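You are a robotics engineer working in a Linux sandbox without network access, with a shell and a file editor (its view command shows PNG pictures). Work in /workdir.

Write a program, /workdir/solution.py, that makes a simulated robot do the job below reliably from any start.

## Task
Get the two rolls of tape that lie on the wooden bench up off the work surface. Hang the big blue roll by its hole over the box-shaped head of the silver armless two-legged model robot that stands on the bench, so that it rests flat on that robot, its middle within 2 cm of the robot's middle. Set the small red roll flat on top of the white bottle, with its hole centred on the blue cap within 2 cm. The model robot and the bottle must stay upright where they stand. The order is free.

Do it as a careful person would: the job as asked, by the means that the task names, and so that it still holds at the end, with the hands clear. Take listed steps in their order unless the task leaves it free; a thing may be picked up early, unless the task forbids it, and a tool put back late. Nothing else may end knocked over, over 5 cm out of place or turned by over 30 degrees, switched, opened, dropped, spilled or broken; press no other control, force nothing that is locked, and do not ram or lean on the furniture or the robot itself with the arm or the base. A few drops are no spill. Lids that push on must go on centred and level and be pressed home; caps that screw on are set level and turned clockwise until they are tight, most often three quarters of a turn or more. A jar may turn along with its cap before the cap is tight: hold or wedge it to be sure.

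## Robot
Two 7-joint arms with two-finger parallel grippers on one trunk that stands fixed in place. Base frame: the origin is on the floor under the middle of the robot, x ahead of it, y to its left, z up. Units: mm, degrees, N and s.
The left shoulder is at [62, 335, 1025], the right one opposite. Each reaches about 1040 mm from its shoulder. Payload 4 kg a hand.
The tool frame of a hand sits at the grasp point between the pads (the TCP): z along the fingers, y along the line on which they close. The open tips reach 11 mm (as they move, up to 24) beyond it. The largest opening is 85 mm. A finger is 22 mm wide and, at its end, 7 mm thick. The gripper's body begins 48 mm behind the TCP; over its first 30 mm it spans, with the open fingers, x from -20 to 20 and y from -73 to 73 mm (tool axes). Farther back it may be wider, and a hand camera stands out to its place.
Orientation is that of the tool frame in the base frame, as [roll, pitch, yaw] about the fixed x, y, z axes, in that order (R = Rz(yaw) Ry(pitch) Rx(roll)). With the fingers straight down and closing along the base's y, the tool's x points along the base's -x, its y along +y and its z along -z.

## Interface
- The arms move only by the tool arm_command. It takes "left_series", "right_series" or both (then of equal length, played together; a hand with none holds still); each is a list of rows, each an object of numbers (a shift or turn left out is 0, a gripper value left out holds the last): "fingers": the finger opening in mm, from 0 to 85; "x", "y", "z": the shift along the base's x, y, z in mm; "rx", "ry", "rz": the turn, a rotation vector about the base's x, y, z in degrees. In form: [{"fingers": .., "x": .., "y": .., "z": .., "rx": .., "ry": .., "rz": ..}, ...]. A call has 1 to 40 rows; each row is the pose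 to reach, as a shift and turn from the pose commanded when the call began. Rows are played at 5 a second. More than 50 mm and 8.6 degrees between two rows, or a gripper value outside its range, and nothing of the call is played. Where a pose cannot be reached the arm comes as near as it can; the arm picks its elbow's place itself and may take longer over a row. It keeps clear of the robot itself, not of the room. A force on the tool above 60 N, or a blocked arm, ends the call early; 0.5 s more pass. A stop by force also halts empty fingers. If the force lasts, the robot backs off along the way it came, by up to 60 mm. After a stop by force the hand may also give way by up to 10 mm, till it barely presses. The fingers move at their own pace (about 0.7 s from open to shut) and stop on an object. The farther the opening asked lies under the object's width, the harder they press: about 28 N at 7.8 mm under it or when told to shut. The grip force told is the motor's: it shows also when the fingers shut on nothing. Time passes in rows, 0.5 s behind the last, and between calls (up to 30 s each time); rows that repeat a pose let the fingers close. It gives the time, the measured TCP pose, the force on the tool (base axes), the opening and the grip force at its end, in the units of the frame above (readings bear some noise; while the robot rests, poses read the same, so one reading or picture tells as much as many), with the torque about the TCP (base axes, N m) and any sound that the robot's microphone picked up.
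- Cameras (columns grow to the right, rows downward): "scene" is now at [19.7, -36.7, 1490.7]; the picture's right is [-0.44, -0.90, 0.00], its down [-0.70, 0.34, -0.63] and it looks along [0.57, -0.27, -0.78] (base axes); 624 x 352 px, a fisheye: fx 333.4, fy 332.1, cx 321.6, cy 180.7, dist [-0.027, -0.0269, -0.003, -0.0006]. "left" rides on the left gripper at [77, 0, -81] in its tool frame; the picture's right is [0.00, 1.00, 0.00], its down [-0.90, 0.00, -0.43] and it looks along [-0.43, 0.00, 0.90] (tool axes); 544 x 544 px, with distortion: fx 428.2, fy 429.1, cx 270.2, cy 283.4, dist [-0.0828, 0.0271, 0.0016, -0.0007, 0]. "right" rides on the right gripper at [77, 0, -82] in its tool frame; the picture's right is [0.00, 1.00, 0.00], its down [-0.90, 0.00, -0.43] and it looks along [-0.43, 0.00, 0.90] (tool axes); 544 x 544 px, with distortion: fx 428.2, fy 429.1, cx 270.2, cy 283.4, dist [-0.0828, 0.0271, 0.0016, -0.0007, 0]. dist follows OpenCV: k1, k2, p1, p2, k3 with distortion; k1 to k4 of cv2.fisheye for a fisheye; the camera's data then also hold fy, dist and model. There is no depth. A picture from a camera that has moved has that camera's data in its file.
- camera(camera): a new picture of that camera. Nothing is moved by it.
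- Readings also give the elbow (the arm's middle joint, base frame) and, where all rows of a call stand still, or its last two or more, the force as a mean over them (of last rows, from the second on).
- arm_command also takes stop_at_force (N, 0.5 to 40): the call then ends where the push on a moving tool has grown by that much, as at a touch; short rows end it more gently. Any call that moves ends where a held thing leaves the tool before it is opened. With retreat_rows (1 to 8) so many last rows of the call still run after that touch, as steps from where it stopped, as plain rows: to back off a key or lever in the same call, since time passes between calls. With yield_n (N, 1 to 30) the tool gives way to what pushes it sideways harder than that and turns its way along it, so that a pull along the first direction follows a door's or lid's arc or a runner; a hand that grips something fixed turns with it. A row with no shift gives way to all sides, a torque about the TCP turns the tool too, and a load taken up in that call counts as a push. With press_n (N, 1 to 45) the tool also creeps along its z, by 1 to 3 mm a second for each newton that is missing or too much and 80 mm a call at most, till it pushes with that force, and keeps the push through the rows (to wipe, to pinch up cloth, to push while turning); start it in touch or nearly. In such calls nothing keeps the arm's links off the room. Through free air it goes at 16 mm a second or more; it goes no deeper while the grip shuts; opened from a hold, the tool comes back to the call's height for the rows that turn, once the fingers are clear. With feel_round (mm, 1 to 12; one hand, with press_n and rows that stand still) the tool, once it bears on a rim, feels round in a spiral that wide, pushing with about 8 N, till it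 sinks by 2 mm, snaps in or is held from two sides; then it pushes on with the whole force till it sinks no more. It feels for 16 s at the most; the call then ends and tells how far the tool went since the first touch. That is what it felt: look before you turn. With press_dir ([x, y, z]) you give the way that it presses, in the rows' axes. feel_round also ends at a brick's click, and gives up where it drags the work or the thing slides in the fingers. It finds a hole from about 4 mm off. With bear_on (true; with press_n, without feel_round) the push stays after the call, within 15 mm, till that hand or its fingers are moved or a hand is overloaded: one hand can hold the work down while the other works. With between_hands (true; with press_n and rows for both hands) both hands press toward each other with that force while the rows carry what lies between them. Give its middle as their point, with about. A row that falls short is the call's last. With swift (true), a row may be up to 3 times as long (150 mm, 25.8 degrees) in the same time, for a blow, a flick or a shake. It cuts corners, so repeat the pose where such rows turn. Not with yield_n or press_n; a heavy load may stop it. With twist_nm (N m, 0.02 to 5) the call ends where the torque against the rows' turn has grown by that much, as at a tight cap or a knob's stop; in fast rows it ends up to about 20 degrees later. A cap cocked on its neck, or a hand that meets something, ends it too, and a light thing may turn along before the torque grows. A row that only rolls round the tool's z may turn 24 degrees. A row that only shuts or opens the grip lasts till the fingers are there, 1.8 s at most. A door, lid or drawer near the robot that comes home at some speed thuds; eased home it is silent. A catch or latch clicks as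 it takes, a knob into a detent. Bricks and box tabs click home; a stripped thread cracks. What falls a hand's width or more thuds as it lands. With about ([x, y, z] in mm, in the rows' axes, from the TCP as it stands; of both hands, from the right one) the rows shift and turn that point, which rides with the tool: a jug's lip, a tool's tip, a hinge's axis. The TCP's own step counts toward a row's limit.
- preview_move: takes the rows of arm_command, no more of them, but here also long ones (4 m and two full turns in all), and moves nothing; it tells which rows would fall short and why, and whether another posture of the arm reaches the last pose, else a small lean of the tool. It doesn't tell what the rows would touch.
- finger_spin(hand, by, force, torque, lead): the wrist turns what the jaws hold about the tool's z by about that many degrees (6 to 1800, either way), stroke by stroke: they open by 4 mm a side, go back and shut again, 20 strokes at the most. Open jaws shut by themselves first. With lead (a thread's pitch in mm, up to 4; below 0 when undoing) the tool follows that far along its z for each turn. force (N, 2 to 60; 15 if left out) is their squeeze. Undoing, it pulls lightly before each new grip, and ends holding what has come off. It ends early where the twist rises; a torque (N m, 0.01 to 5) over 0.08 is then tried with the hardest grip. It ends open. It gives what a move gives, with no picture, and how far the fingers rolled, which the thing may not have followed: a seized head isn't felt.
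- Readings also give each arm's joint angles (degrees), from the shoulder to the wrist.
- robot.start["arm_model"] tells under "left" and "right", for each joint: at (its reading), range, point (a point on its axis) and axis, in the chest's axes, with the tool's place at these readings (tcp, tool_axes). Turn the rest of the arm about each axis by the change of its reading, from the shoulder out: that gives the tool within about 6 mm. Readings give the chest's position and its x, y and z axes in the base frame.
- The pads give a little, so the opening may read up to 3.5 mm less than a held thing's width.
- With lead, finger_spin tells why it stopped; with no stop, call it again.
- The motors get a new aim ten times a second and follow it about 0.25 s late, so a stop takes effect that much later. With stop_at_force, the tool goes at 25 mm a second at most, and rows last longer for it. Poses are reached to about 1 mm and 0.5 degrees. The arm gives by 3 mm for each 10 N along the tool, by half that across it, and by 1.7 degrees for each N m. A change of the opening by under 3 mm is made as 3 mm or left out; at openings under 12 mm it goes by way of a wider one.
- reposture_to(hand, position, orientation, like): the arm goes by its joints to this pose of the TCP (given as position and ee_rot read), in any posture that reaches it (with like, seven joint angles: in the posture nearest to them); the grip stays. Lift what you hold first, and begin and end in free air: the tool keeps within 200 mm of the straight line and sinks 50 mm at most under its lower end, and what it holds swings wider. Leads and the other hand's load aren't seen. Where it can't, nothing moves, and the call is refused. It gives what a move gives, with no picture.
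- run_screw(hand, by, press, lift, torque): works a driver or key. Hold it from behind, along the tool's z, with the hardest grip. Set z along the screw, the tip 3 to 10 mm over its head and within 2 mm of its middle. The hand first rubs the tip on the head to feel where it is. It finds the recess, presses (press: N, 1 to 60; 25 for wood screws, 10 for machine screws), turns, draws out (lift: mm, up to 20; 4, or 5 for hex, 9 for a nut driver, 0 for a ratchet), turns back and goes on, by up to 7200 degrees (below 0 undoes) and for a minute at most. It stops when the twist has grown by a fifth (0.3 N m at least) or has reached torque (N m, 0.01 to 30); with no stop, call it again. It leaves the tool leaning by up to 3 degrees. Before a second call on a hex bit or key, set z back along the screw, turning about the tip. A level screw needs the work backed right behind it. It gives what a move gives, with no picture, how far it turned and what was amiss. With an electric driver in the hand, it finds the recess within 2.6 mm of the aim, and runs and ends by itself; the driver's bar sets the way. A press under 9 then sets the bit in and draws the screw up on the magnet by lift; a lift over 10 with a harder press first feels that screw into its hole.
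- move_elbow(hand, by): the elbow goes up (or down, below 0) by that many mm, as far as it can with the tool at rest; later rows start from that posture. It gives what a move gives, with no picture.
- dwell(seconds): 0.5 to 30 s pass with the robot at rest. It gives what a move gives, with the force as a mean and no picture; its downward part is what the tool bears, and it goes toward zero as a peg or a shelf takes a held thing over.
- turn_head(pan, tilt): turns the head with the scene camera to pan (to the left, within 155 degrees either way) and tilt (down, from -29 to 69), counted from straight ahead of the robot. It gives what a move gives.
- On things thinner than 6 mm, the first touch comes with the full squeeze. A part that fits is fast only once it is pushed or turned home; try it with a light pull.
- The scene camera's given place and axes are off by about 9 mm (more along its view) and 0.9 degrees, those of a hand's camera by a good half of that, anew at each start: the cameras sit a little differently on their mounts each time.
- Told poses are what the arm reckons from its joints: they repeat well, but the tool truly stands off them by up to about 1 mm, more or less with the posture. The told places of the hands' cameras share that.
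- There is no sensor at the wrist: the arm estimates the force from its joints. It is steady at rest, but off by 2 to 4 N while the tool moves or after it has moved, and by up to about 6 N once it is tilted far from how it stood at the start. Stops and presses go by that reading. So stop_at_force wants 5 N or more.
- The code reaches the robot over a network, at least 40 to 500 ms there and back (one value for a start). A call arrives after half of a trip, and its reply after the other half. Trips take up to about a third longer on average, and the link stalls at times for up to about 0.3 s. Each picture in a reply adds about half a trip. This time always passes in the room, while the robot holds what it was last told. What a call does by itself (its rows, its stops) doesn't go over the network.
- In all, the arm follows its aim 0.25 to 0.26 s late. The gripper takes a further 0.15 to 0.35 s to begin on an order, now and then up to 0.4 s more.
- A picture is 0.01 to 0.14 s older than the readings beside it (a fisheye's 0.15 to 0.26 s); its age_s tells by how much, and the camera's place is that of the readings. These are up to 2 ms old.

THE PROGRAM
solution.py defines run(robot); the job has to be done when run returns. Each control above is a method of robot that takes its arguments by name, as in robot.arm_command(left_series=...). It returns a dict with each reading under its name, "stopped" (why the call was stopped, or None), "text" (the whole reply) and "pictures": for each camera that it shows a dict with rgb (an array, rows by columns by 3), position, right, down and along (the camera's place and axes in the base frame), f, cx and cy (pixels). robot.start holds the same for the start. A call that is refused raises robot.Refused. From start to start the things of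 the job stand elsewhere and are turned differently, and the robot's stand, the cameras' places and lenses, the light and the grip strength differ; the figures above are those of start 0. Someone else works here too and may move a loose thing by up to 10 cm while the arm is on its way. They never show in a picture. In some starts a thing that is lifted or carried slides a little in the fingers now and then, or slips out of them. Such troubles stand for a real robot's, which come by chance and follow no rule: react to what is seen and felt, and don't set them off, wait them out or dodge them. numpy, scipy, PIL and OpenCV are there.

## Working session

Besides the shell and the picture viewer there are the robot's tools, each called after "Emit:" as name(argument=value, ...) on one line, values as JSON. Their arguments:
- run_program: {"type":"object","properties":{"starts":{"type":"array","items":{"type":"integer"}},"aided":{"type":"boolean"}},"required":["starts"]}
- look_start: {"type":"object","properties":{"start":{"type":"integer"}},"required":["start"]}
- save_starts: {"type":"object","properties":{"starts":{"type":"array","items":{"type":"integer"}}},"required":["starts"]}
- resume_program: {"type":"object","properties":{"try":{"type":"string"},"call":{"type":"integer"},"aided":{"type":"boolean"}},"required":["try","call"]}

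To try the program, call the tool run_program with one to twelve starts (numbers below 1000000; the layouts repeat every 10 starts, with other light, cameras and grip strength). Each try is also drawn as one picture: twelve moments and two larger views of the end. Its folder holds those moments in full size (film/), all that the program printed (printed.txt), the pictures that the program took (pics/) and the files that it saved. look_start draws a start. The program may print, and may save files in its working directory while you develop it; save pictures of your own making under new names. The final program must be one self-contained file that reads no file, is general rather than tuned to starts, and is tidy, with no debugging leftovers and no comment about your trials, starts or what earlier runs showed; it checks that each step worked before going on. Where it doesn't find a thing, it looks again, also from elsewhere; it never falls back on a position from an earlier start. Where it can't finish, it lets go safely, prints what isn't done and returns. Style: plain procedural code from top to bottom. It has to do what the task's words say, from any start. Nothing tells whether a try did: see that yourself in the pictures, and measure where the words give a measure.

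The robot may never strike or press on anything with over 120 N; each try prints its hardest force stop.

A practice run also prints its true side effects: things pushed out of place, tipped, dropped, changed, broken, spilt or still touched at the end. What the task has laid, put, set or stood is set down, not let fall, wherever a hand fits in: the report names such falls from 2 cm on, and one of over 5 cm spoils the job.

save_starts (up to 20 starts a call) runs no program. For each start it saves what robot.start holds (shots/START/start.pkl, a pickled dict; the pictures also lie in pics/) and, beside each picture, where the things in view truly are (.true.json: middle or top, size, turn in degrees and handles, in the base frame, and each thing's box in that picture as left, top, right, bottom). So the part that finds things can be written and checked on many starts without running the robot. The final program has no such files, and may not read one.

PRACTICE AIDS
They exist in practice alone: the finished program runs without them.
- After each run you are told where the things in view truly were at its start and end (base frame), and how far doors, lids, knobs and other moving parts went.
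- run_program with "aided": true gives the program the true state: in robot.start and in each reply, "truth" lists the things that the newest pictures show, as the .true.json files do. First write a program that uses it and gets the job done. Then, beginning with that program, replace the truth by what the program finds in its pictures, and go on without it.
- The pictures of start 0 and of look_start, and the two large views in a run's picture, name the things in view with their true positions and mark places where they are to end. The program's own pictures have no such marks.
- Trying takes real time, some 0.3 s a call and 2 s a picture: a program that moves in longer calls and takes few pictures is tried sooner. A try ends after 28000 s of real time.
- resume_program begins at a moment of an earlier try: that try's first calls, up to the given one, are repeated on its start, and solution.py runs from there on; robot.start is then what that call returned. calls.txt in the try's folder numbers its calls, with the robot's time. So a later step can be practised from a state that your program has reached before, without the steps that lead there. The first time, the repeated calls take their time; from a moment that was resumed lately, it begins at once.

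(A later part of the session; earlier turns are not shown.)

Emit:
run_program(starts=[200,201,202,203,204,205,206,207,208,209], aided=false)

```text
start 200: the program ran to its end; ended at 163 s after 79 calls; force stops 0; side effects: none; picture: runs/022_start200/film.png
truly, at the start (base frame, mm): masking tape middle [705.0, -142.0, 732.0], turned -91.0 degrees; linkage robot middle [752.0, -17.0, 897.0], turned 85.0 degrees; insulating tape middle [578.0, -21.0, 729.0], turned -83.0 degrees; alcohol bottle middle [670.0, 120.0, 794.0], turned -90.0 degrees; stilt robot head middle [426.0, 294.0, 1104.0], turned to -0.0 degrees (shut -60.0, open 60.0); stilt robot left arm middle [324.0, 318.0, 1051.0], turned to -0.0 degrees (shut 0.0, open 100.0); stilt robot middle [426.0, 290.0, 934.0], turned -90.0 degrees; linkage robot head middle [755.0, -18.0, 1091.0], turned to 0.0 degrees (shut -60.0, open 60.0); black robot left arm middle [691.0, -383.0, 1095.0], turned to -0.0 degrees (shut 0.0, open 100.0)
truly, at the end (base frame, mm): masking tape middle [753.0, -11.0, 1082.0], turned -122.0 degrees; linkage robot middle [752.0, -17.0, 897.0], turned 85.0 degrees; insulating tape middle [670.0, 120.0, 851.0], turned -73.0 degrees; alcohol bottle middle [670.0, 120.0, 794.0], turned -90.0 degrees; stilt robot left arm middle [324.0, 318.0, 1051.0], turned to -0.0 degrees (shut 0.0, open 100.0); linkage robot head middle [755.0, -18.0, 1091.0], turned to -0.0 degrees (shut -60.0, open 60.0); stilt robot head middle [426.0, 294.0, 1104.0], turned to -0.0 degrees (shut -60.0, open 60.0); black robot left arm middle [691.0, -383.0, 1095.0], turned to -0.0 degrees (shut 0.0, open 100.0); black robot head middle [795.0, -367.0, 1147.0], turned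 to -0.0 degrees (shut -60.0, open 60.0); stilt robot middle [426.0, 290.0, 934.0], turned -90.0 degrees; black robot right arm middle [898.0, -346.0, 1095.0], turned to -0.0 degrees (shut 0.0, open 100.0); black robot middle [777.0, -369.0, 930.0], turned -90.0 degrees; lid middle [670.0, 120.0, 863.0], turned -90.0 degrees
truly, parts that move: stilt robot head turns from -60 (shut) to 60 (open) degrees: -0 at the start, -0 to -0 on the way, -0 at the end; stilt robot left arm turns from 0 (shut) to 100 (open) degrees: -0 at the start, -0 to -0 on the way, -0 at the end; linkage robot head turns from -60 (shut) to 60 (open) degrees: 0 at the start, 0 to 0 on the way, -0 at the end; black robot left arm turns from 0 (shut) to 100 (open) degrees: -0 at the start, -0 to -0 on the way, -0 at the end; stilt robot right arm turns from 0 (shut) to 100 (open) degrees: -0 at the start, -0 to -0 on the way, -0 at the end; black robot head turns from -60 (shut) to 60 (open) degrees: -0 at the start, -0 to -0 on the way, -0 at the end; black robot right arm turns from 0 (shut) to 100 (open) degrees: -0 at the start, -0 to -0 on the way, -0 at the end; d string tuning peg turns from -180 (shut) to 180 (open) degrees: -0 at the start, -0 to -0 on the way, -0 at the end
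Done: the blue roll is on the model robot
Done: the red roll is on the bottle

start 201: the program ran to its end; ended at 207 s after 101 calls; force stops 0; side effects: none; picture: runs/022_start201/film.png
truly, at the start (base frame, mm): masking tape middle [638.0, -80.0, 732.0], turned 167.0 degrees; linkage robot middle [777.0, 3.0, 897.0], turned 175.0 degrees; insulating tape middle [594.0, 62.0, 729.0], turned 38.0 degrees; alcohol bottle middle [670.0, 170.0, 794.0], turned -90.0 degrees; stilt robot head middle [426.0, 344.0, 1104.0], turned to -0.0 degrees (shut -60.0, open 60.0); stilt robot left arm middle [324.0, 368.0, 1051.0], turned to -0.0 degrees (shut 0.0, open 100.0); stilt robot right arm middle [530.0, 325.0, 1051.0], turned to -0.0 degrees (shut 0.0, open 100.0); stilt robot middle [426.0, 340.0, 934.0], turned -90.0 degrees; black robot left arm middle [691.0, -333.0, 1095.0], turned to -0.0 degrees (shut 0.0, open 100.0)
truly, at the end (base frame, mm): masking tape middle [783.0, -2.0, 1082.0], turned -158.0 degrees; linkage robot middle [777.0, 3.0, 897.0], turned 175.0 degrees; insulating tape middle [669.0, 170.0, 851.0], turned 36.0 degrees; alcohol bottle middle [670.0, 170.0, 794.0], turned -90.0 degrees; stilt robot left arm middle [324.0, 368.0, 1051.0], turned to -0.0 degrees (shut 0.0, open 100.0); black robot left arm middle [691.0, -333.0, 1095.0], turned to -0.0 degrees (shut 0.0, open 100.0); linkage robot head middle [778.0, 6.0, 1091.0], turned to 0.0 degrees (shut -60.0, open 60.0); stilt robot head middle [426.0, 344.0, 1104.0], turned to -0.0 degrees (shut -60.0, open 60.0); black robot head middle [795.0, -317.0, 1147.0], turned to -0.0 degrees (shut -60.0, open 60.0); stilt robot middle [426.0, 340.0, 934.0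], turned -90.0 degrees; stilt robot right arm middle [530.0, 325.0, 1051.0], turned to -0.0 degrees (shut 0.0, open 100.0); black robot middle [777.0, -319.0, 930.0], turned -90.0 degrees
truly, parts that move: stilt robot head turns from -60 (shut) to 60 (open) degrees: -0 at the start, -0 to -0 on the way, -0 at the end; stilt robot left arm turns from 0 (shut) to 100 (open) degrees: -0 at the start, -0 to -0 on the way, -0 at the end; stilt robot right arm turns from 0 (shut) to 100 (open) degrees: -0 at the start, -0 to -0 on the way, -0 at the end; black robot left arm turns from 0 (shut) to 100 (open) degrees: -0 at the start, -0 to -0 on the way, -0 at the end; linkage robot head turns from -60 (shut) to 60 (open) degrees: 0 at the start, 0 to 0 on the way, 0 at the end; black robot head turns from -60 (shut) to 60 (open) degrees: -0 at the start, -0 to -0 on the way, -0 at the end; black robot right arm turns from 0 (shut) to 100 (open) degrees: -0 at the start, -0 to -0 on the way, -0 at the end; d string tuning peg turns from -180 (shut) to 180 (open) degrees: -0 at the start, -0 to -0 on the way, -0 at the end
blue roll: it slipped out of the fingers
blue roll: it is not where it was
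Done: the blue roll is on the model robot
Done: the red roll is on the bottle

start 202: the program ran to its end; ended at 153 s after 82 calls; force stops 0; side effects: none; picture: runs/022_start202/film.png
truly, at the start (base frame, mm): masking tape middle [700.0, -170.0, 732.0], turned -90.0 degrees; linkage robot middle [862.0, -51.0, 897.0], turned 152.0 degrees; insulating tape middle [714.0, -1.0, 729.0], turned 104.0 degrees; alcohol bottle middle [720.0, 120.0, 794.0], turned -90.0 degrees; stilt robot head middle [476.0, 294.0, 1104.0], turned to -0.0 degrees (shut -60.0, open 60.0); stilt robot left arm middle [374.0, 318.0, 1051.0], turned to -0.0 degrees (shut 0.0, open 100.0); stilt robot middle [476.0, 290.0, 934.0], turned -90.0 degrees; stilt robot right arm middle [580.0, 275.0, 1051.0], turned to -0.0 degrees (shut 0.0, open 100.0)
truly, at the end (base frame, mm): masking tape middle [864.0, -59.0, 1082.0], turned -111.0 degrees; linkage robot middle [862.0, -51.0, 897.0], turned 152.0 degrees; insulating tape middle [720.0, 120.0, 851.0], turned 104.0 degrees; alcohol bottle middle [720.0, 120.0, 794.0], turned -90.0 degrees; stilt robot left arm middle [374.0, 318.0, 1051.0], turned to -0.0 degrees (shut 0.0, open 100.0); stilt robot head middle [476.0, 294.0, 1104.0], turned to -0.0 degrees (shut -60.0, open 60.0); linkage robot head middle [864.0, -49.0, 1091.0], turned to 0.0 degrees (shut -60.0, open 60.0); black robot left arm middle [741.0, -383.0, 1095.0], turned to -0.0 degrees (shut 0.0, open 100.0); black robot head middle [845.0, -367.0, 1147.0], turned to -0.0 degrees (shut -60.0, open 60.0); stilt robot middle [476.0, 290.0, 934.0], turned -90.0 degrees; stilt robot right arm middle [580.0, 275.0, 1051.0], turned to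 -0.0 degrees (shut 0.0, open 100.0)
truly, parts that move: stilt robot head turns from -60 (shut) to 60 (open) degrees: -0 at the start, -0 to -0 on the way, -0 at the end; stilt robot left arm turns from 0 (shut) to 100 (open) degrees: -0 at the start, -0 to -0 on the way, -0 at the end; stilt robot right arm turns from 0 (shut) to 100 (open) degrees: -0 at the start, -0 to -0 on the way, -0 at the end; linkage robot head turns from -60 (shut) to 60 (open) degrees: 0 at the start, 0 to 0 on the way, 0 at the end; black robot left arm turns from 0 (shut) to 100 (open) degrees: -0 at the start, -0 to -0 on the way, -0 at the end; black robot head turns from -60 (shut) to 60 (open) degrees: -0 at the start, -0 to -0 on the way, -0 at the end; black robot right arm turns from 0 (shut) to 100 (open) degrees: -0 at the start, -0 to -0 on the way, -0 at the end; d string tuning peg turns from -180 (shut) to 180 (open) degrees: -0 at the start, -0 to -0 on the way, -0 at the end
Done: the blue roll is on the model robot
Done: the red roll is on the bottle

start 203: the program ran to its end; ended at 192 s after 103 calls; force stops 0; side effects: none; picture: runs/022_start203/film.png
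truly, at the start (base frame, mm): masking tape middle [684.0, -134.0, 732.0], turned 123.0 degrees; linkage robot middle [850.0, -54.0, 897.0], turned 161.0 degrees; insulating tape middle [715.0, 1.0, 729.0], turned -104.0 degrees; alcohol bottle middle [720.0, 120.0, 794.0], turned -90.0 degrees; stilt robot head middle [476.0, 294.0, 1104.0], turned to -0.0 degrees (shut -60.0, open 60.0); stilt robot left arm middle [374.0, 318.0, 1051.0], turned to -0.0 degrees (shut 0.0, open 100.0); stilt robot middle [476.0, 290.0, 934.0], turned -90.0 degrees; stilt robot right arm middle [580.0, 275.0, 1051.0], turned to -0.0 degrees (shut 0.0, open 100.0)
truly, at the end (base frame, mm): masking tape middle [854.0, -59.0, 1082.0], turned 102.0 degrees; linkage robot middle [850.0, -54.0, 897.0], turned 161.0 degrees; insulating tape middle [719.0, 120.0, 851.0], turned -110.0 degrees; alcohol bottle middle [720.0, 120.0, 794.0], turned -90.0 degrees; stilt robot left arm middle [374.0, 318.0, 1051.0], turned to -0.0 degrees (shut 0.0, open 100.0); linkage robot head middle [851.0, -52.0, 1091.0], turned to -0.0 degrees (shut -60.0, open 60.0); stilt robot head middle [476.0, 294.0, 1104.0], turned to -0.0 degrees (shut -60.0, open 60.0); black robot left arm middle [741.0, -383.0, 1095.0], turned to -0.0 degrees (shut 0.0, open 100.0); black robot head middle [845.0, -367.0, 1147.0], turned to -0.0 degrees (shut -60.0, open 60.0); stilt robot middle [476.0, 290.0, 934.0], turned -90.0 degrees; stilt robot right arm middle [580.0, 275.0, 1051.0], turned to -0.0 degrees (shut 0.0, open 100.0); black robot right arm middle [948.0, -346.0, 1095.0], turned to -0.0 degrees (shut 0.0, open 100.0); black robot middle [827.0, -369.0, 930.0], turned -90.0 degrees
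truly, parts that move: stilt robot head turns from -60 (shut) to 60 (open) degrees: -0 at the start, -0 to -0 on the way, -0 at the end; stilt robot left arm turns from 0 (shut) to 100 (open) degrees: -0 at the start, -0 to -0 on the way, -0 at the end; stilt robot right arm turns from 0 (shut) to 100 (open) degrees: -0 at the start, -0 to -0 on the way, -0 at the end; linkage robot head turns from -60 (shut) to 60 (open) degrees: 0 at the start, 0 to 0 on the way, -0 at the end; black robot left arm turns from 0 (shut) to 100 (open) degrees: -0 at the start, -0 to -0 on the way, -0 at the end; black robot head turns from -60 (shut) to 60 (open) degrees: -0 at the start, -0 to -0 on the way, -0 at the end; black robot right arm turns from 0 (shut) to 100 (open) degrees: -0 at the start, -0 to -0 on the way, -0 at the end; d string tuning peg turns from -180 (shut) to 180 (open) degrees: -0 at the start, -0 to -0 on the way, -0 at the end
red roll: it is not where it was
red roll: it slipped out of the fingers
Done: the blue roll is on the model robot
Done: the red roll is on the bottle

start 204: the program ran to its end; ended at 250 s after 101 calls; force stops 0; side effects: none; picture: runs/022_start204/film.png
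truly, at the start (base frame, mm): masking tape middle [675.0, -143.0, 732.0], turned 8.0 degrees; linkage robot middle [865.0, -32.0, 897.0], turned -90.0 degrees; insulating tape middle [694.0, -11.0, 729.0], turned 25.0 degrees; alcohol bottle middle [720.0, 120.0, 794.0], turned -90.0 degrees; stilt robot head middle [476.0, 294.0, 1104.0], turned to -0.0 degrees (shut -60.0, open 60.0); stilt robot left arm middle [374.0, 318.0, 1051.0], turned to -0.0 degrees (shut 0.0, open 100.0); stilt robot middle [476.0, 290.0, 934.0], turned -90.0 degrees
truly, at the end (base frame, mm): masking tape middle [865.0, -37.0, 1082.0], turned -14.0 degrees; linkage robot middle [865.0, -32.0, 897.0], turned -90.0 degrees; insulating tape middle [720.0, 120.0, 851.0], turned 23.0 degrees; alcohol bottle middle [720.0, 120.0, 794.0], turned -90.0 degrees; stilt robot left arm middle [374.0, 318.0, 1051.0], turned to -0.0 degrees (shut 0.0, open 100.0); stilt robot head middle [476.0, 294.0, 1104.0], turned to -0.0 degrees (shut -60.0, open 60.0); linkage robot head middle [862.0, -31.0, 1091.0], turned to -0.0 degrees (shut -60.0, open 60.0); black robot left arm middle [741.0, -382.0, 1095.0], turned to -0.0 degrees (shut 0.0, open 100.0); black robot head middle [845.0, -367.0, 1147.0], turned to -0.0 degrees (shut -60.0, open 60.0); stilt robot middle [476.0, 290.0, 934.0], turned -90.0 degrees; black robot right arm middle [948.0, -346.0, 1095.0], turned to -0.0 degrees (shut 0.0, open 100.0)
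truly, parts that move: stilt robot head turns from -60 (shut) to 60 (open) degrees: -0 at the start, -0 to -0 on the way, -0 at the end; stilt robot left arm turns from 0 (shut) to 100 (open) degrees: -0 at the start, -0 to -0 on the way, -0 at the end; black robot left arm turns from 0 (shut) to 100 (open) degrees: -0 at the start, -0 to -0 on the way, -0 at the end; stilt robot right arm turns from 0 (shut) to 100 (open) degrees: -0 at the start, -0 to -0 on the way, -0 at the end; linkage robot head turns from -60 (shut) to 60 (open) degrees: 0 at the start, 0 to 0 on the way, -0 at the end; black robot head turns from -60 (shut) to 60 (open) degrees: -0 at the start, -0 to -0 on the way, -0 at the end; black robot right arm turns from 0 (shut) to 100 (open) degrees: -0 at the start, -0 to -0 on the way, -0 at the end; bicycle robot head turns from -60 (shut) to 60 (open) degrees: 0 at the start, 0 to 0 on the way, 0 at the end
blue roll: it slipped out of the fingers
Done: the blue roll is on the model robot
Done: the red roll is on the bottle

start 205: the program ran to its end; ended at 192 s after 100 calls; force stops 0; side effects: none; picture: runs/022_start205/film.png
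truly, at the start (base frame, mm): masking tape middle [650.0, -170.0, 732.0], turned -90.0 degrees; linkage robot middle [815.0, -32.0, 897.0], turned -90.0 degrees; insulating tape middle [635.0, -42.0, 729.0], turned -170.0 degrees; alcohol bottle middle [670.0, 120.0, 794.0], turned -90.0 degrees; stilt robot head middle [426.0, 294.0, 1104.0], turned to -0.0 degrees (shut -60.0, open 60.0); stilt robot left arm middle [324.0, 318.0, 1051.0], turned to -0.0 degrees (shut 0.0, open 100.0); stilt robot middle [426.0, 290.0, 934.0], turned -90.0 degrees; black robot left arm middle [691.0, -383.0, 1095.0], turned to -0.0 degrees (shut 0.0, open 100.0)
truly, at the end (base frame, mm): masking tape middle [814.0, -38.0, 1082.0], turned -104.0 degrees; linkage robot middle [815.0, -32.0, 897.0], turned -90.0 degrees; insulating tape middle [670.0, 119.0, 851.0], turned -128.0 degrees; alcohol bottle middle [670.0, 120.0, 794.0], turned -90.0 degrees; stilt robot left arm middle [324.0, 318.0, 1051.0], turned to -0.0 degrees (shut 0.0, open 100.0); stilt robot head middle [426.0, 294.0, 1104.0], turned to -0.0 degrees (shut -60.0, open 60.0); linkage robot head middle [812.0, -31.0, 1091.0], turned to -0.0 degrees (shut -60.0, open 60.0); black robot left arm middle [691.0, -383.0, 1095.0], turned to -0.0 degrees (shut 0.0, open 100.0); black robot head middle [795.0, -367.0, 1147.0], turned to -0.0 degrees (shut -60.0, open 60.0); stilt robot middle [426.0, 290.0, 934.0], turned -90.0 degrees; black robot right arm middle [898.0, -346.0, 1095.0], turned to -0.0 degrees (shut 0.0, open 100.0); black robot middle [777.0, -369.0, 930.0], turned -90.0 degrees; lid middle [670.0, 120.0, 863.0], turned -90.0 degrees
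truly, parts that move: stilt robot head turns from -60 (shut) to 60 (open) degrees: -0 at the start, -0 to -0 on the way, -0 at the end; stilt robot left arm turns from 0 (shut) to 100 (open) degrees: -0 at the start, -0 to -0 on the way, -0 at the end; black robot left arm turns from 0 (shut) to 100 (open) degrees: -0 at the start, -0 to -0 on the way, -0 at the end; linkage robot head turns from -60 (shut) to 60 (open) degrees: 0 at the start, 0 to 0 on the way, -0 at the end; stilt robot right arm turns from 0 (shut) to 100 (open) degrees: -0 at the start, -0 to -0 on the way, -0 at the end; black robot head turns from -60 (shut) to 60 (open) degrees: -0 at the start, -0 to -0 on the way, -0 at the end; black robot right arm turns from 0 (shut) to 100 (open) degrees: -0 at the start, -0 to -0 on the way, -0 at the end; bicycle robot head turns from -60 (shut) to 60 (open) degrees: 0 at the start, 0 to 0 on the way, 0 at the end
blue roll: it is not where it was
red roll: it slipped out of the fingers
Done: the blue roll is on the model robot
Done: the red roll is on the bottle

start 206: the program ran to its end; ended at 256 s after 110 calls; force stops 0; side effects: none; picture: runs/022_start206/film.png
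truly, at the start (base frame, mm): masking tape middle [650.0, -120.0, 732.0], turned -90.0 degrees; linkage robot middle [810.0, -23.0, 897.0], turned -7.0 degrees; insulating tape middle [684.0, 56.0, 729.0], turned 137.0 degrees; alcohol bottle middle [585.0, 52.0, 794.0], turned -42.0 degrees; stilt robot head middle [426.0, 344.0, 1104.0], turned to -0.0 degrees (shut -60.0, open 60.0); stilt robot left arm middle [324.0, 368.0, 1051.0], turned to -0.0 degrees (shut 0.0, open 100.0); stilt robot middle [426.0, 340.0, 934.0], turned -90.0 degrees; lid middle [585.0, 52.0, 863.0], turned -42.0 degrees
truly, at the end (base frame, mm): masking tape middle [808.0, -35.0, 1082.0], turned -104.0 degrees; linkage robot middle [810.0, -23.0, 897.0], turned -7.0 degrees; insulating tape middle [585.0, 52.0, 851.0], turned 158.0 degrees; alcohol bottle middle [585.0, 52.0, 794.0], turned -42.0 degrees; stilt robot left arm middle [324.0, 368.0, 1051.0], turned to -0.0 degrees (shut 0.0, open 100.0); black robot left arm middle [691.0, -333.0, 1095.0], turned to -0.0 degrees (shut 0.0, open 100.0); stilt robot head middle [426.0, 344.0, 1104.0], turned to -0.0 degrees (shut -60.0, open 60.0); linkage robot head middle [809.0, -26.0, 1091.0], turned to 0.0 degrees (shut -60.0, open 60.0); black robot head middle [795.0, -317.0, 1147.0], turned to -0.0 degrees (shut -60.0, open 60.0); stilt robot middle [426.0, 340.0, 934.0], turned -90.0 degrees; black robot right arm middle [898.0, -296.0, 1095.0], turned to -0.0 degrees (shut 0.0, open 100.0); black robot middle [777.0, -319.0, 930.0], turned -90.0 degrees; lid middle [585.0, 52.0, 863.0], turned -42.0 degrees
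truly, parts that move: stilt robot head turns from -60 (shut) to 60 (open) degrees: -0 at the start, -0 to -0 on the way, -0 at the end; stilt robot left arm turns from 0 (shut) to 100 (open) degrees: -0 at the start, -0 to -0 on the way, -0 at the end; linkage robot head turns from -60 (shut) to 60 (open) degrees: 0 at the start, 0 to 0 on the way, 0 at the end; stilt robot right arm turns from 0 (shut) to 100 (open) degrees: -0 at the start, -0 to -0 on the way, -0 at the end; black robot left arm turns from 0 (shut) to 100 (open) degrees: -0 at the start, -0 to -0 on the way, -0 at the end; black robot head turns from -60 (shut) to 60 (open) degrees: -0 at the start, -0 to -0 on the way, -0 at the end; black robot right arm turns from 0 (shut) to 100 (open) degrees: -0 at the start, -0 to -0 on the way, -0 at the end; d string tuning peg turns from -180 (shut) to 180 (open) degrees: -0 at the start, -0 to -0 on the way, -0 at the end
red roll: it slipped out of the fingers
Done: the blue roll is on the model robot
Done: the red roll is on the bottle

start 207: the program ran to its end; ended at 175 s after 86 calls; force stops 0; side effects: none; picture: runs/022_start207/film.png
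truly, at the start (base frame, mm): masking tape middle [677.0, -182.0, 732.0], turned -88.0 degrees; linkage robot middle [842.0, -179.0, 897.0], turned 109.0 degrees; insulating tape middle [718.0, -49.0, 729.0], turned 150.0 degrees; alcohol bottle middle [720.0, 70.0, 794.0], turned -90.0 degrees; stilt robot head middle [476.0, 244.0, 1104.0], turned to -0.0 degrees (shut -60.0, open 60.0); stilt robot left arm middle [374.0, 268.0, 1051.0], turned to -0.0 degrees (shut 0.0, open 100.0); stilt robot right arm middle [580.0, 225.0, 1051.0], turned to -0.0 degrees (shut 0.0, open 100.0); stilt robot middle [476.0, 240.0, 934.0], turned -90.0 degrees
truly, at the end (base frame, mm): masking tape middle [840.0, -174.0, 1082.0], turned -62.0 degrees; linkage robot middle [842.0, -179.0, 897.0], turned 109.0 degrees; insulating tape middle [720.0, 71.0, 851.0], turned 158.0 degrees; alcohol bottle middle [719.0, 70.0, 794.0], turned -90.0 degrees; stilt robot left arm middle [374.0, 268.0, 1051.0], turned to -0.0 degrees (shut 0.0, open 100.0); linkage robot head middle [845.0, -179.0, 1091.0], turned to -0.0 degrees (shut -60.0, open 60.0); stilt robot head middle [476.0, 244.0, 1104.0], turned to -0.0 degrees (shut -60.0, open 60.0); black robot left arm middle [741.0, -433.0, 1095.0], turned to -0.0 degrees (shut 0.0, open 100.0); black robot head middle [845.0, -417.0, 1147.0], turned to -0.0 degrees (shut -60.0, open 60.0); stilt robot right arm middle [580.0, 225.0, 1051.0], turned to -0.0 degrees (shut 0.0, open 100.0); stilt robot middle [476.0, 240.0, 934.0], turned -90.0 degrees; lid middle [719.0, 70.0, 863.0], turned -90.0 degrees
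truly, parts that move: stilt robot head turns from -60 (shut) to 60 (open) degrees: -0 at the start, -0 to -0 on the way, -0 at the end; stilt robot left arm turns from 0 (shut) to 100 (open) degrees: -0 at the start, -0 to -0 on the way, -0 at the end; stilt robot right arm turns from 0 (shut) to 100 (open) degrees: -0 at the start, -0 to -0 on the way, -0 at the end; linkage robot head turns from -60 (shut) to 60 (open) degrees: 0 at the start, 0 to 0 on the way, -0 at the end; black robot left arm turns from 0 (shut) to 100 (open) degrees: -0 at the start, -0 to -0 on the way, -0 at the end; black robot head turns from -60 (shut) to 60 (open) degrees: -0 at the start, -0 to -0 on the way, -0 at the end; black robot right arm turns from 0 (shut) to 100 (open) degrees: -0 at the start, -0 to -0 on the way, -0 at the end; d string tuning peg turns from -180 (shut) to 180 (open) degrees: -0 at the start, -0 to -0 on the way, -0 at the end
blue roll: it is not where it was
Done: the blue roll is on the model robot
Done: the red roll is on the bottle

start 208: the program ran to its end; ended at 154 s after 79 calls; force stops 0; side effects: none; picture: runs/022_start208/film.png
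truly, at the start (base frame, mm): masking tape middle [700.0, -170.0, 732.0], turned -90.0 degrees; linkage robot middle [797.0, -31.0, 897.0], turned -88.0 degrees; insulating tape middle [638.0, -12.0, 729.0], turned -51.0 degrees; alcohol bottle middle [720.0, 120.0, 794.0], turned -90.0 degrees; stilt robot head middle [476.0, 294.0, 1104.0], turned to -0.0 degrees (shut -60.0, open 60.0); stilt robot left arm middle [374.0, 318.0, 1051.0], turned to -0.0 degrees (shut 0.0, open 100.0); stilt robot middle [476.0, 290.0, 934.0], turned -90.0 degrees; stilt robot right arm middle [580.0, 275.0, 1051.0], turned to -0.0 degrees (shut 0.0, open 100.0)
truly, at the end (base frame, mm): masking tape middle [796.0, -39.0, 1082.0], turned -80.0 degrees; linkage robot middle [797.0, -31.0, 897.0], turned -88.0 degrees; insulating tape middle [720.0, 120.0, 851.0], turned -42.0 degrees; alcohol bottle middle [720.0, 120.0, 794.0], turned -90.0 degrees; linkage robot head middle [794.0, -31.0, 1091.0], turned to 0.0 degrees (shut -60.0, open 60.0); stilt robot left arm middle [374.0, 318.0, 1051.0], turned to -0.0 degrees (shut 0.0, open 100.0); stilt robot head middle [476.0, 294.0, 1104.0], turned to -0.0 degrees (shut -60.0, open 60.0); black robot left arm middle [741.0, -383.0, 1095.0], turned to -0.0 degrees (shut 0.0, open 100.0); black robot head middle [845.0, -367.0, 1147.0], turned to -0.0 degrees (shut -60.0, open 60.0); stilt robot middle [476.0, 290.0, 934.0], turned -90.0 degrees; stilt robot right arm middle [580.0, 275.0, 1051.0], turned to -0.0 degrees (shut 0.0, open 100.0); black robot right arm middle [948.0, -346.0, 1095.0], turned to -0.0 degrees (shut 0.0, open 100.0); black robot middle [827.0, -369.0, 930.0], turned -90.0 degrees
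truly, parts that move: stilt robot head turns from -60 (shut) to 60 (open) degrees: -0 at the start, -0 to -0 on the way, -0 at the end; stilt robot left arm turns from 0 (shut) to 100 (open) degrees: -0 at the start, -0 to -0 on the way, -0 at the end; stilt robot right arm turns from 0 (shut) to 100 (open) degrees: -0 at the start, -0 to -0 on the way, -0 at the end; linkage robot head turns from -60 (shut) to 60 (open) degrees: 0 at the start, 0 to 0 on the way, 0 at the end; black robot left arm turns from 0 (shut) to 100 (open) degrees: -0 at the start, -0 to -0 on the way, -0 at the end; black robot head turns from -60 (shut) to 60 (open) degrees: -0 at the start, -0 to -0 on the way, -0 at the end; black robot right arm turns from 0 (shut) to 100 (open) degrees: -0 at the start, -0 to -0 on the way, -0 at the end; d string tuning peg turns from -180 (shut) to 180 (open) degrees: -0 at the start, -0 to -0 on the way, -0 at the end
Done: the blue roll is on the model robot
Done: the red roll is on the bottle

start 209: the program ran to its end; ended at 226 s after 103 calls; force stops 0; side effects: none; picture: runs/022_start209/film.png
truly, at the start (base frame, mm): masking tape middle [630.0, -133.0, 732.0], turned -37.0 degrees; linkage robot middle [813.0, -78.0, 897.0], turned -180.0 degrees; insulating tape middle [598.0, 19.0, 729.0], turned 123.0 degrees; alcohol bottle middle [670.0, 120.0, 794.0], turned -90.0 degrees; stilt robot head middle [426.0, 294.0, 1104.0], turned to -0.0 degrees (shut -60.0, open 60.0); stilt robot left arm middle [324.0, 318.0, 1051.0], turned to -0.0 degrees (shut 0.0, open 100.0); stilt robot right arm middle [530.0, 275.0, 1051.0], turned to -0.0 degrees (shut 0.0, open 100.0); stilt robot middle [426.0, 290.0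, 934.0], turned -90.0 degrees
truly, at the end (base frame, mm): masking tape middle [813.0, -67.0, 1082.0], turned -30.0 degrees; linkage robot middle [813.0, -78.0, 897.0], turned -180.0 degrees; insulating tape middle [670.0, 120.0, 851.0], turned 129.0 degrees; alcohol bottle middle [670.0, 120.0, 794.0], turned -90.0 degrees; stilt robot left arm middle [324.0, 318.0, 1051.0], turned to -0.0 degrees (shut 0.0, open 100.0); linkage robot head middle [814.0, -75.0, 1091.0], turned to 0.0 degrees (shut -60.0, open 60.0); stilt robot head middle [426.0, 294.0, 1104.0], turned to -0.0 degrees (shut -60.0, open 60.0); black robot left arm middle [691.0, -383.0, 1095.0], turned to -0.0 degrees (shut 0.0, open 100.0); black robot head middle [795.0, -367.0, 1147.0], turned to -0.0 degrees (shut -60.0, open 60.0); stilt robot middle [426.0, 290.0, 934.0], turned -90.0 degrees; stilt robot right arm middle [530.0, 275.0, 1051.0], turned to -0.0 degrees (shut 0.0, open 100.0); black robot right arm middle [898.0, -346.0, 1095.0], turned to -0.0 degrees (shut 0.0, open 100.0); black robot middle [777.0, -369.0, 930.0], turned -90.0 degrees; lid middle [670.0, 120.0, 863.0], turned -90.0 degrees
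truly, parts that move: stilt robot head turns from -60 (shut) to 60 (open) degrees: -0 at the start, -0 to -0 on the way, -0 at the end; stilt robot left arm turns from 0 (shut) to 100 (open) degrees: -0 at the start, -0 to -0 on the way, -0 at the end; stilt robot right arm turns from 0 (shut) to 100 (open) degrees: -0 at the start, -0 to -0 on the way, -0 at the end; linkage robot head turns from -60 (shut) to 60 (open) degrees: 0 at the start, 0 to 0 on the way, 0 at the end; black robot left arm turns from 0 (shut) to 100 (open) degrees: -0 at the start, -0 to -0 on the way, -0 at the end; black robot head turns from -60 (shut) to 60 (open) degrees: -0 at the start, -0 to -0 on the way, -0 at the end; black robot right arm turns from 0 (shut) to 100 (open) degrees: -0 at the start, -0 to -0 on the way, -0 at the end; d string tuning peg turns from -180 (shut) to 180 (open) degrees: -0 at the start, -0 to -0 on the way, -0 at the end
blue roll: it is not where it was
blue roll: it has slid too far in the fingers
Done: the blue roll is on the model robot
Done: the red roll is on the bottle
```

View /workdir/runs/022_start206/film.png

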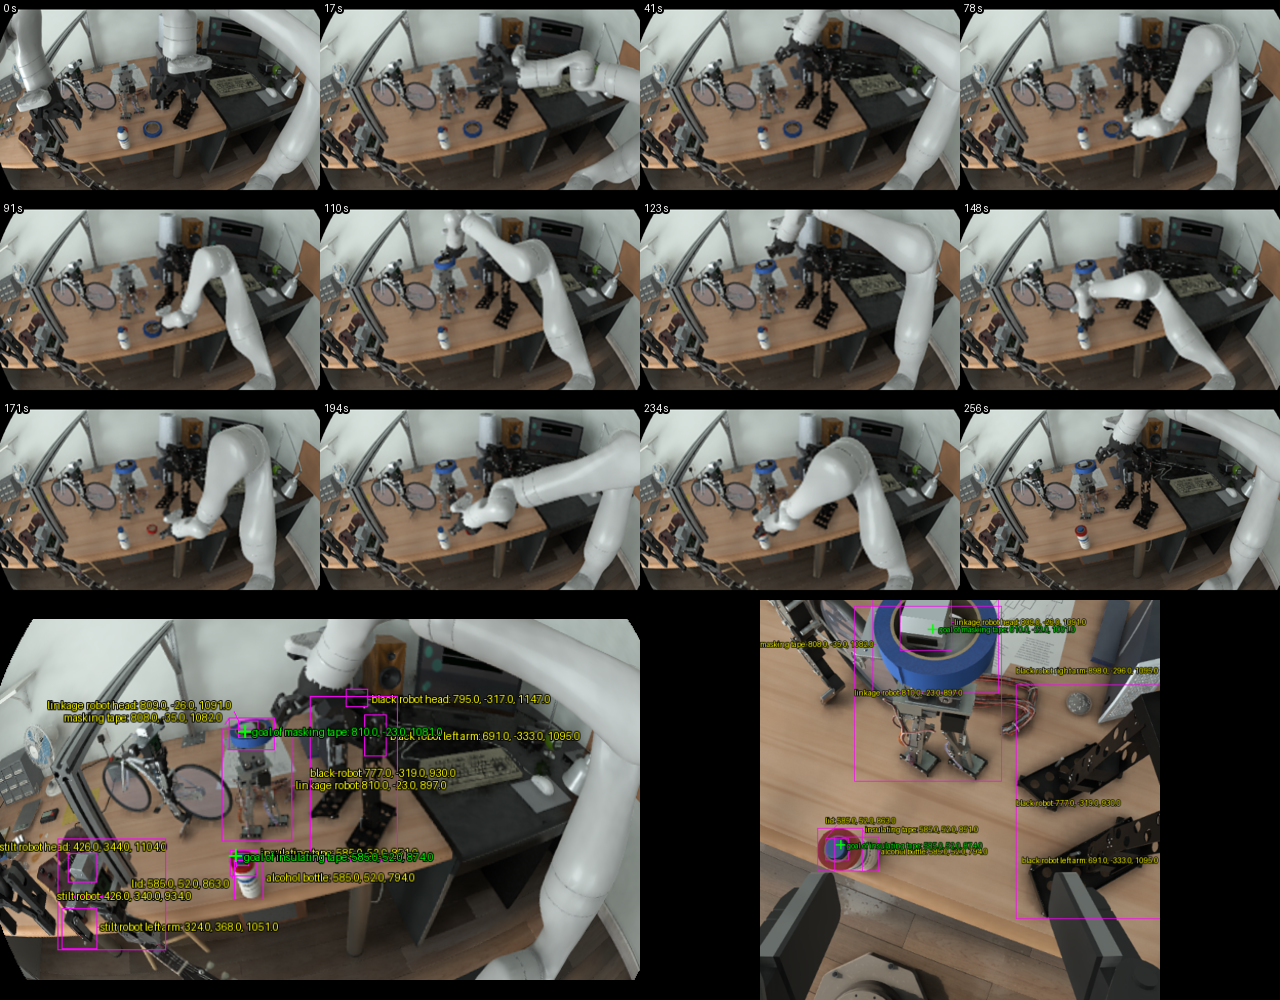

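```bash
cd /workdir && cp solution.py final_v2.py && for s in 201 203 204 205 206; do echo == $s; grep -n -i "left the tool\|thud\|sound" runs/022_start$s/calls.txt | cut -c1-260 | head; done; head -c 1500 runs/022_start206/calls.txt; ls runs/022_start206
```

```text
== 201
== 203
== 204
== 205
== 206
1 2.8 s arm_command
2 4.1 s arm_command
3 10.2 s arm_command
4 14.5 s arm_command
5 15.0 s camera
6 16.7 s arm_command
7 17.2 s camera
8 19.2 s arm_command
9 19.6 s camera
10 23.1 s arm_command
11 23.6 s camera
12 25.5 s arm_command
13 25.9 s camera
14 27.6 s arm_command
15 28.0 s camera
16 32.3 s arm_command
17 32.7 s camera
18 34.6 s arm_command
19 35.0 s camera
20 36.9 s arm_command
21 37.3 s camera
22 41.2 s reposture_to
23 67.9 s arm_command
24 68.3 s camera
25 77.5 s arm_command
26 78.0 s camera
27 82.9 s arm_command
28 85.5 s arm_command
29 86.0 s camera
30 87.6 s arm_command
31 91.1 s arm_command
32 91.5 s camera
33 93.9 s arm_command
34 96.1 s arm_command
35 96.5 s camera
36 104.7 s arm_command
37 105.1 s camera
38 107.3 s arm_command
39 107.7 s camera
40 110.4 s arm_command
41 110.8 s camera
42 113.8 s arm_command
43 114.3 s camera
44 116.5 s arm_command
45 118.0 s arm_command
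46 120.6 s arm_command
47 123.0 s arm_command
48 123.5 s camera
49 128.4 s arm_command
50 128.9 s camera
51 132.3 s arm_command
52 132.7 s camera
53 135.3 s arm_command
54 139.3 s arm_command
55 139.7 s camera
56 141.6 s arm_command
57 145.1 s arm_command
58 145.5 s camera
59 147.7 s arm_command
60 149.8 s arm_command
61 150.1 s camera
62 153.7 s arm_command
63 158.9 s arm_command
64 160.6 s arm_command
65 162.7 s arm_command
66 166.8 s arm_command
67 167.2 s camera
68 170.7 s arm_command
69 171.1 s camera
70 173.8 s arm_command
71 176.5 s arm_command
72 176.9 s camera
73 178.8 s arm_command
7calls.txt
film
film.png
pics
printed.txt
solution.py
```

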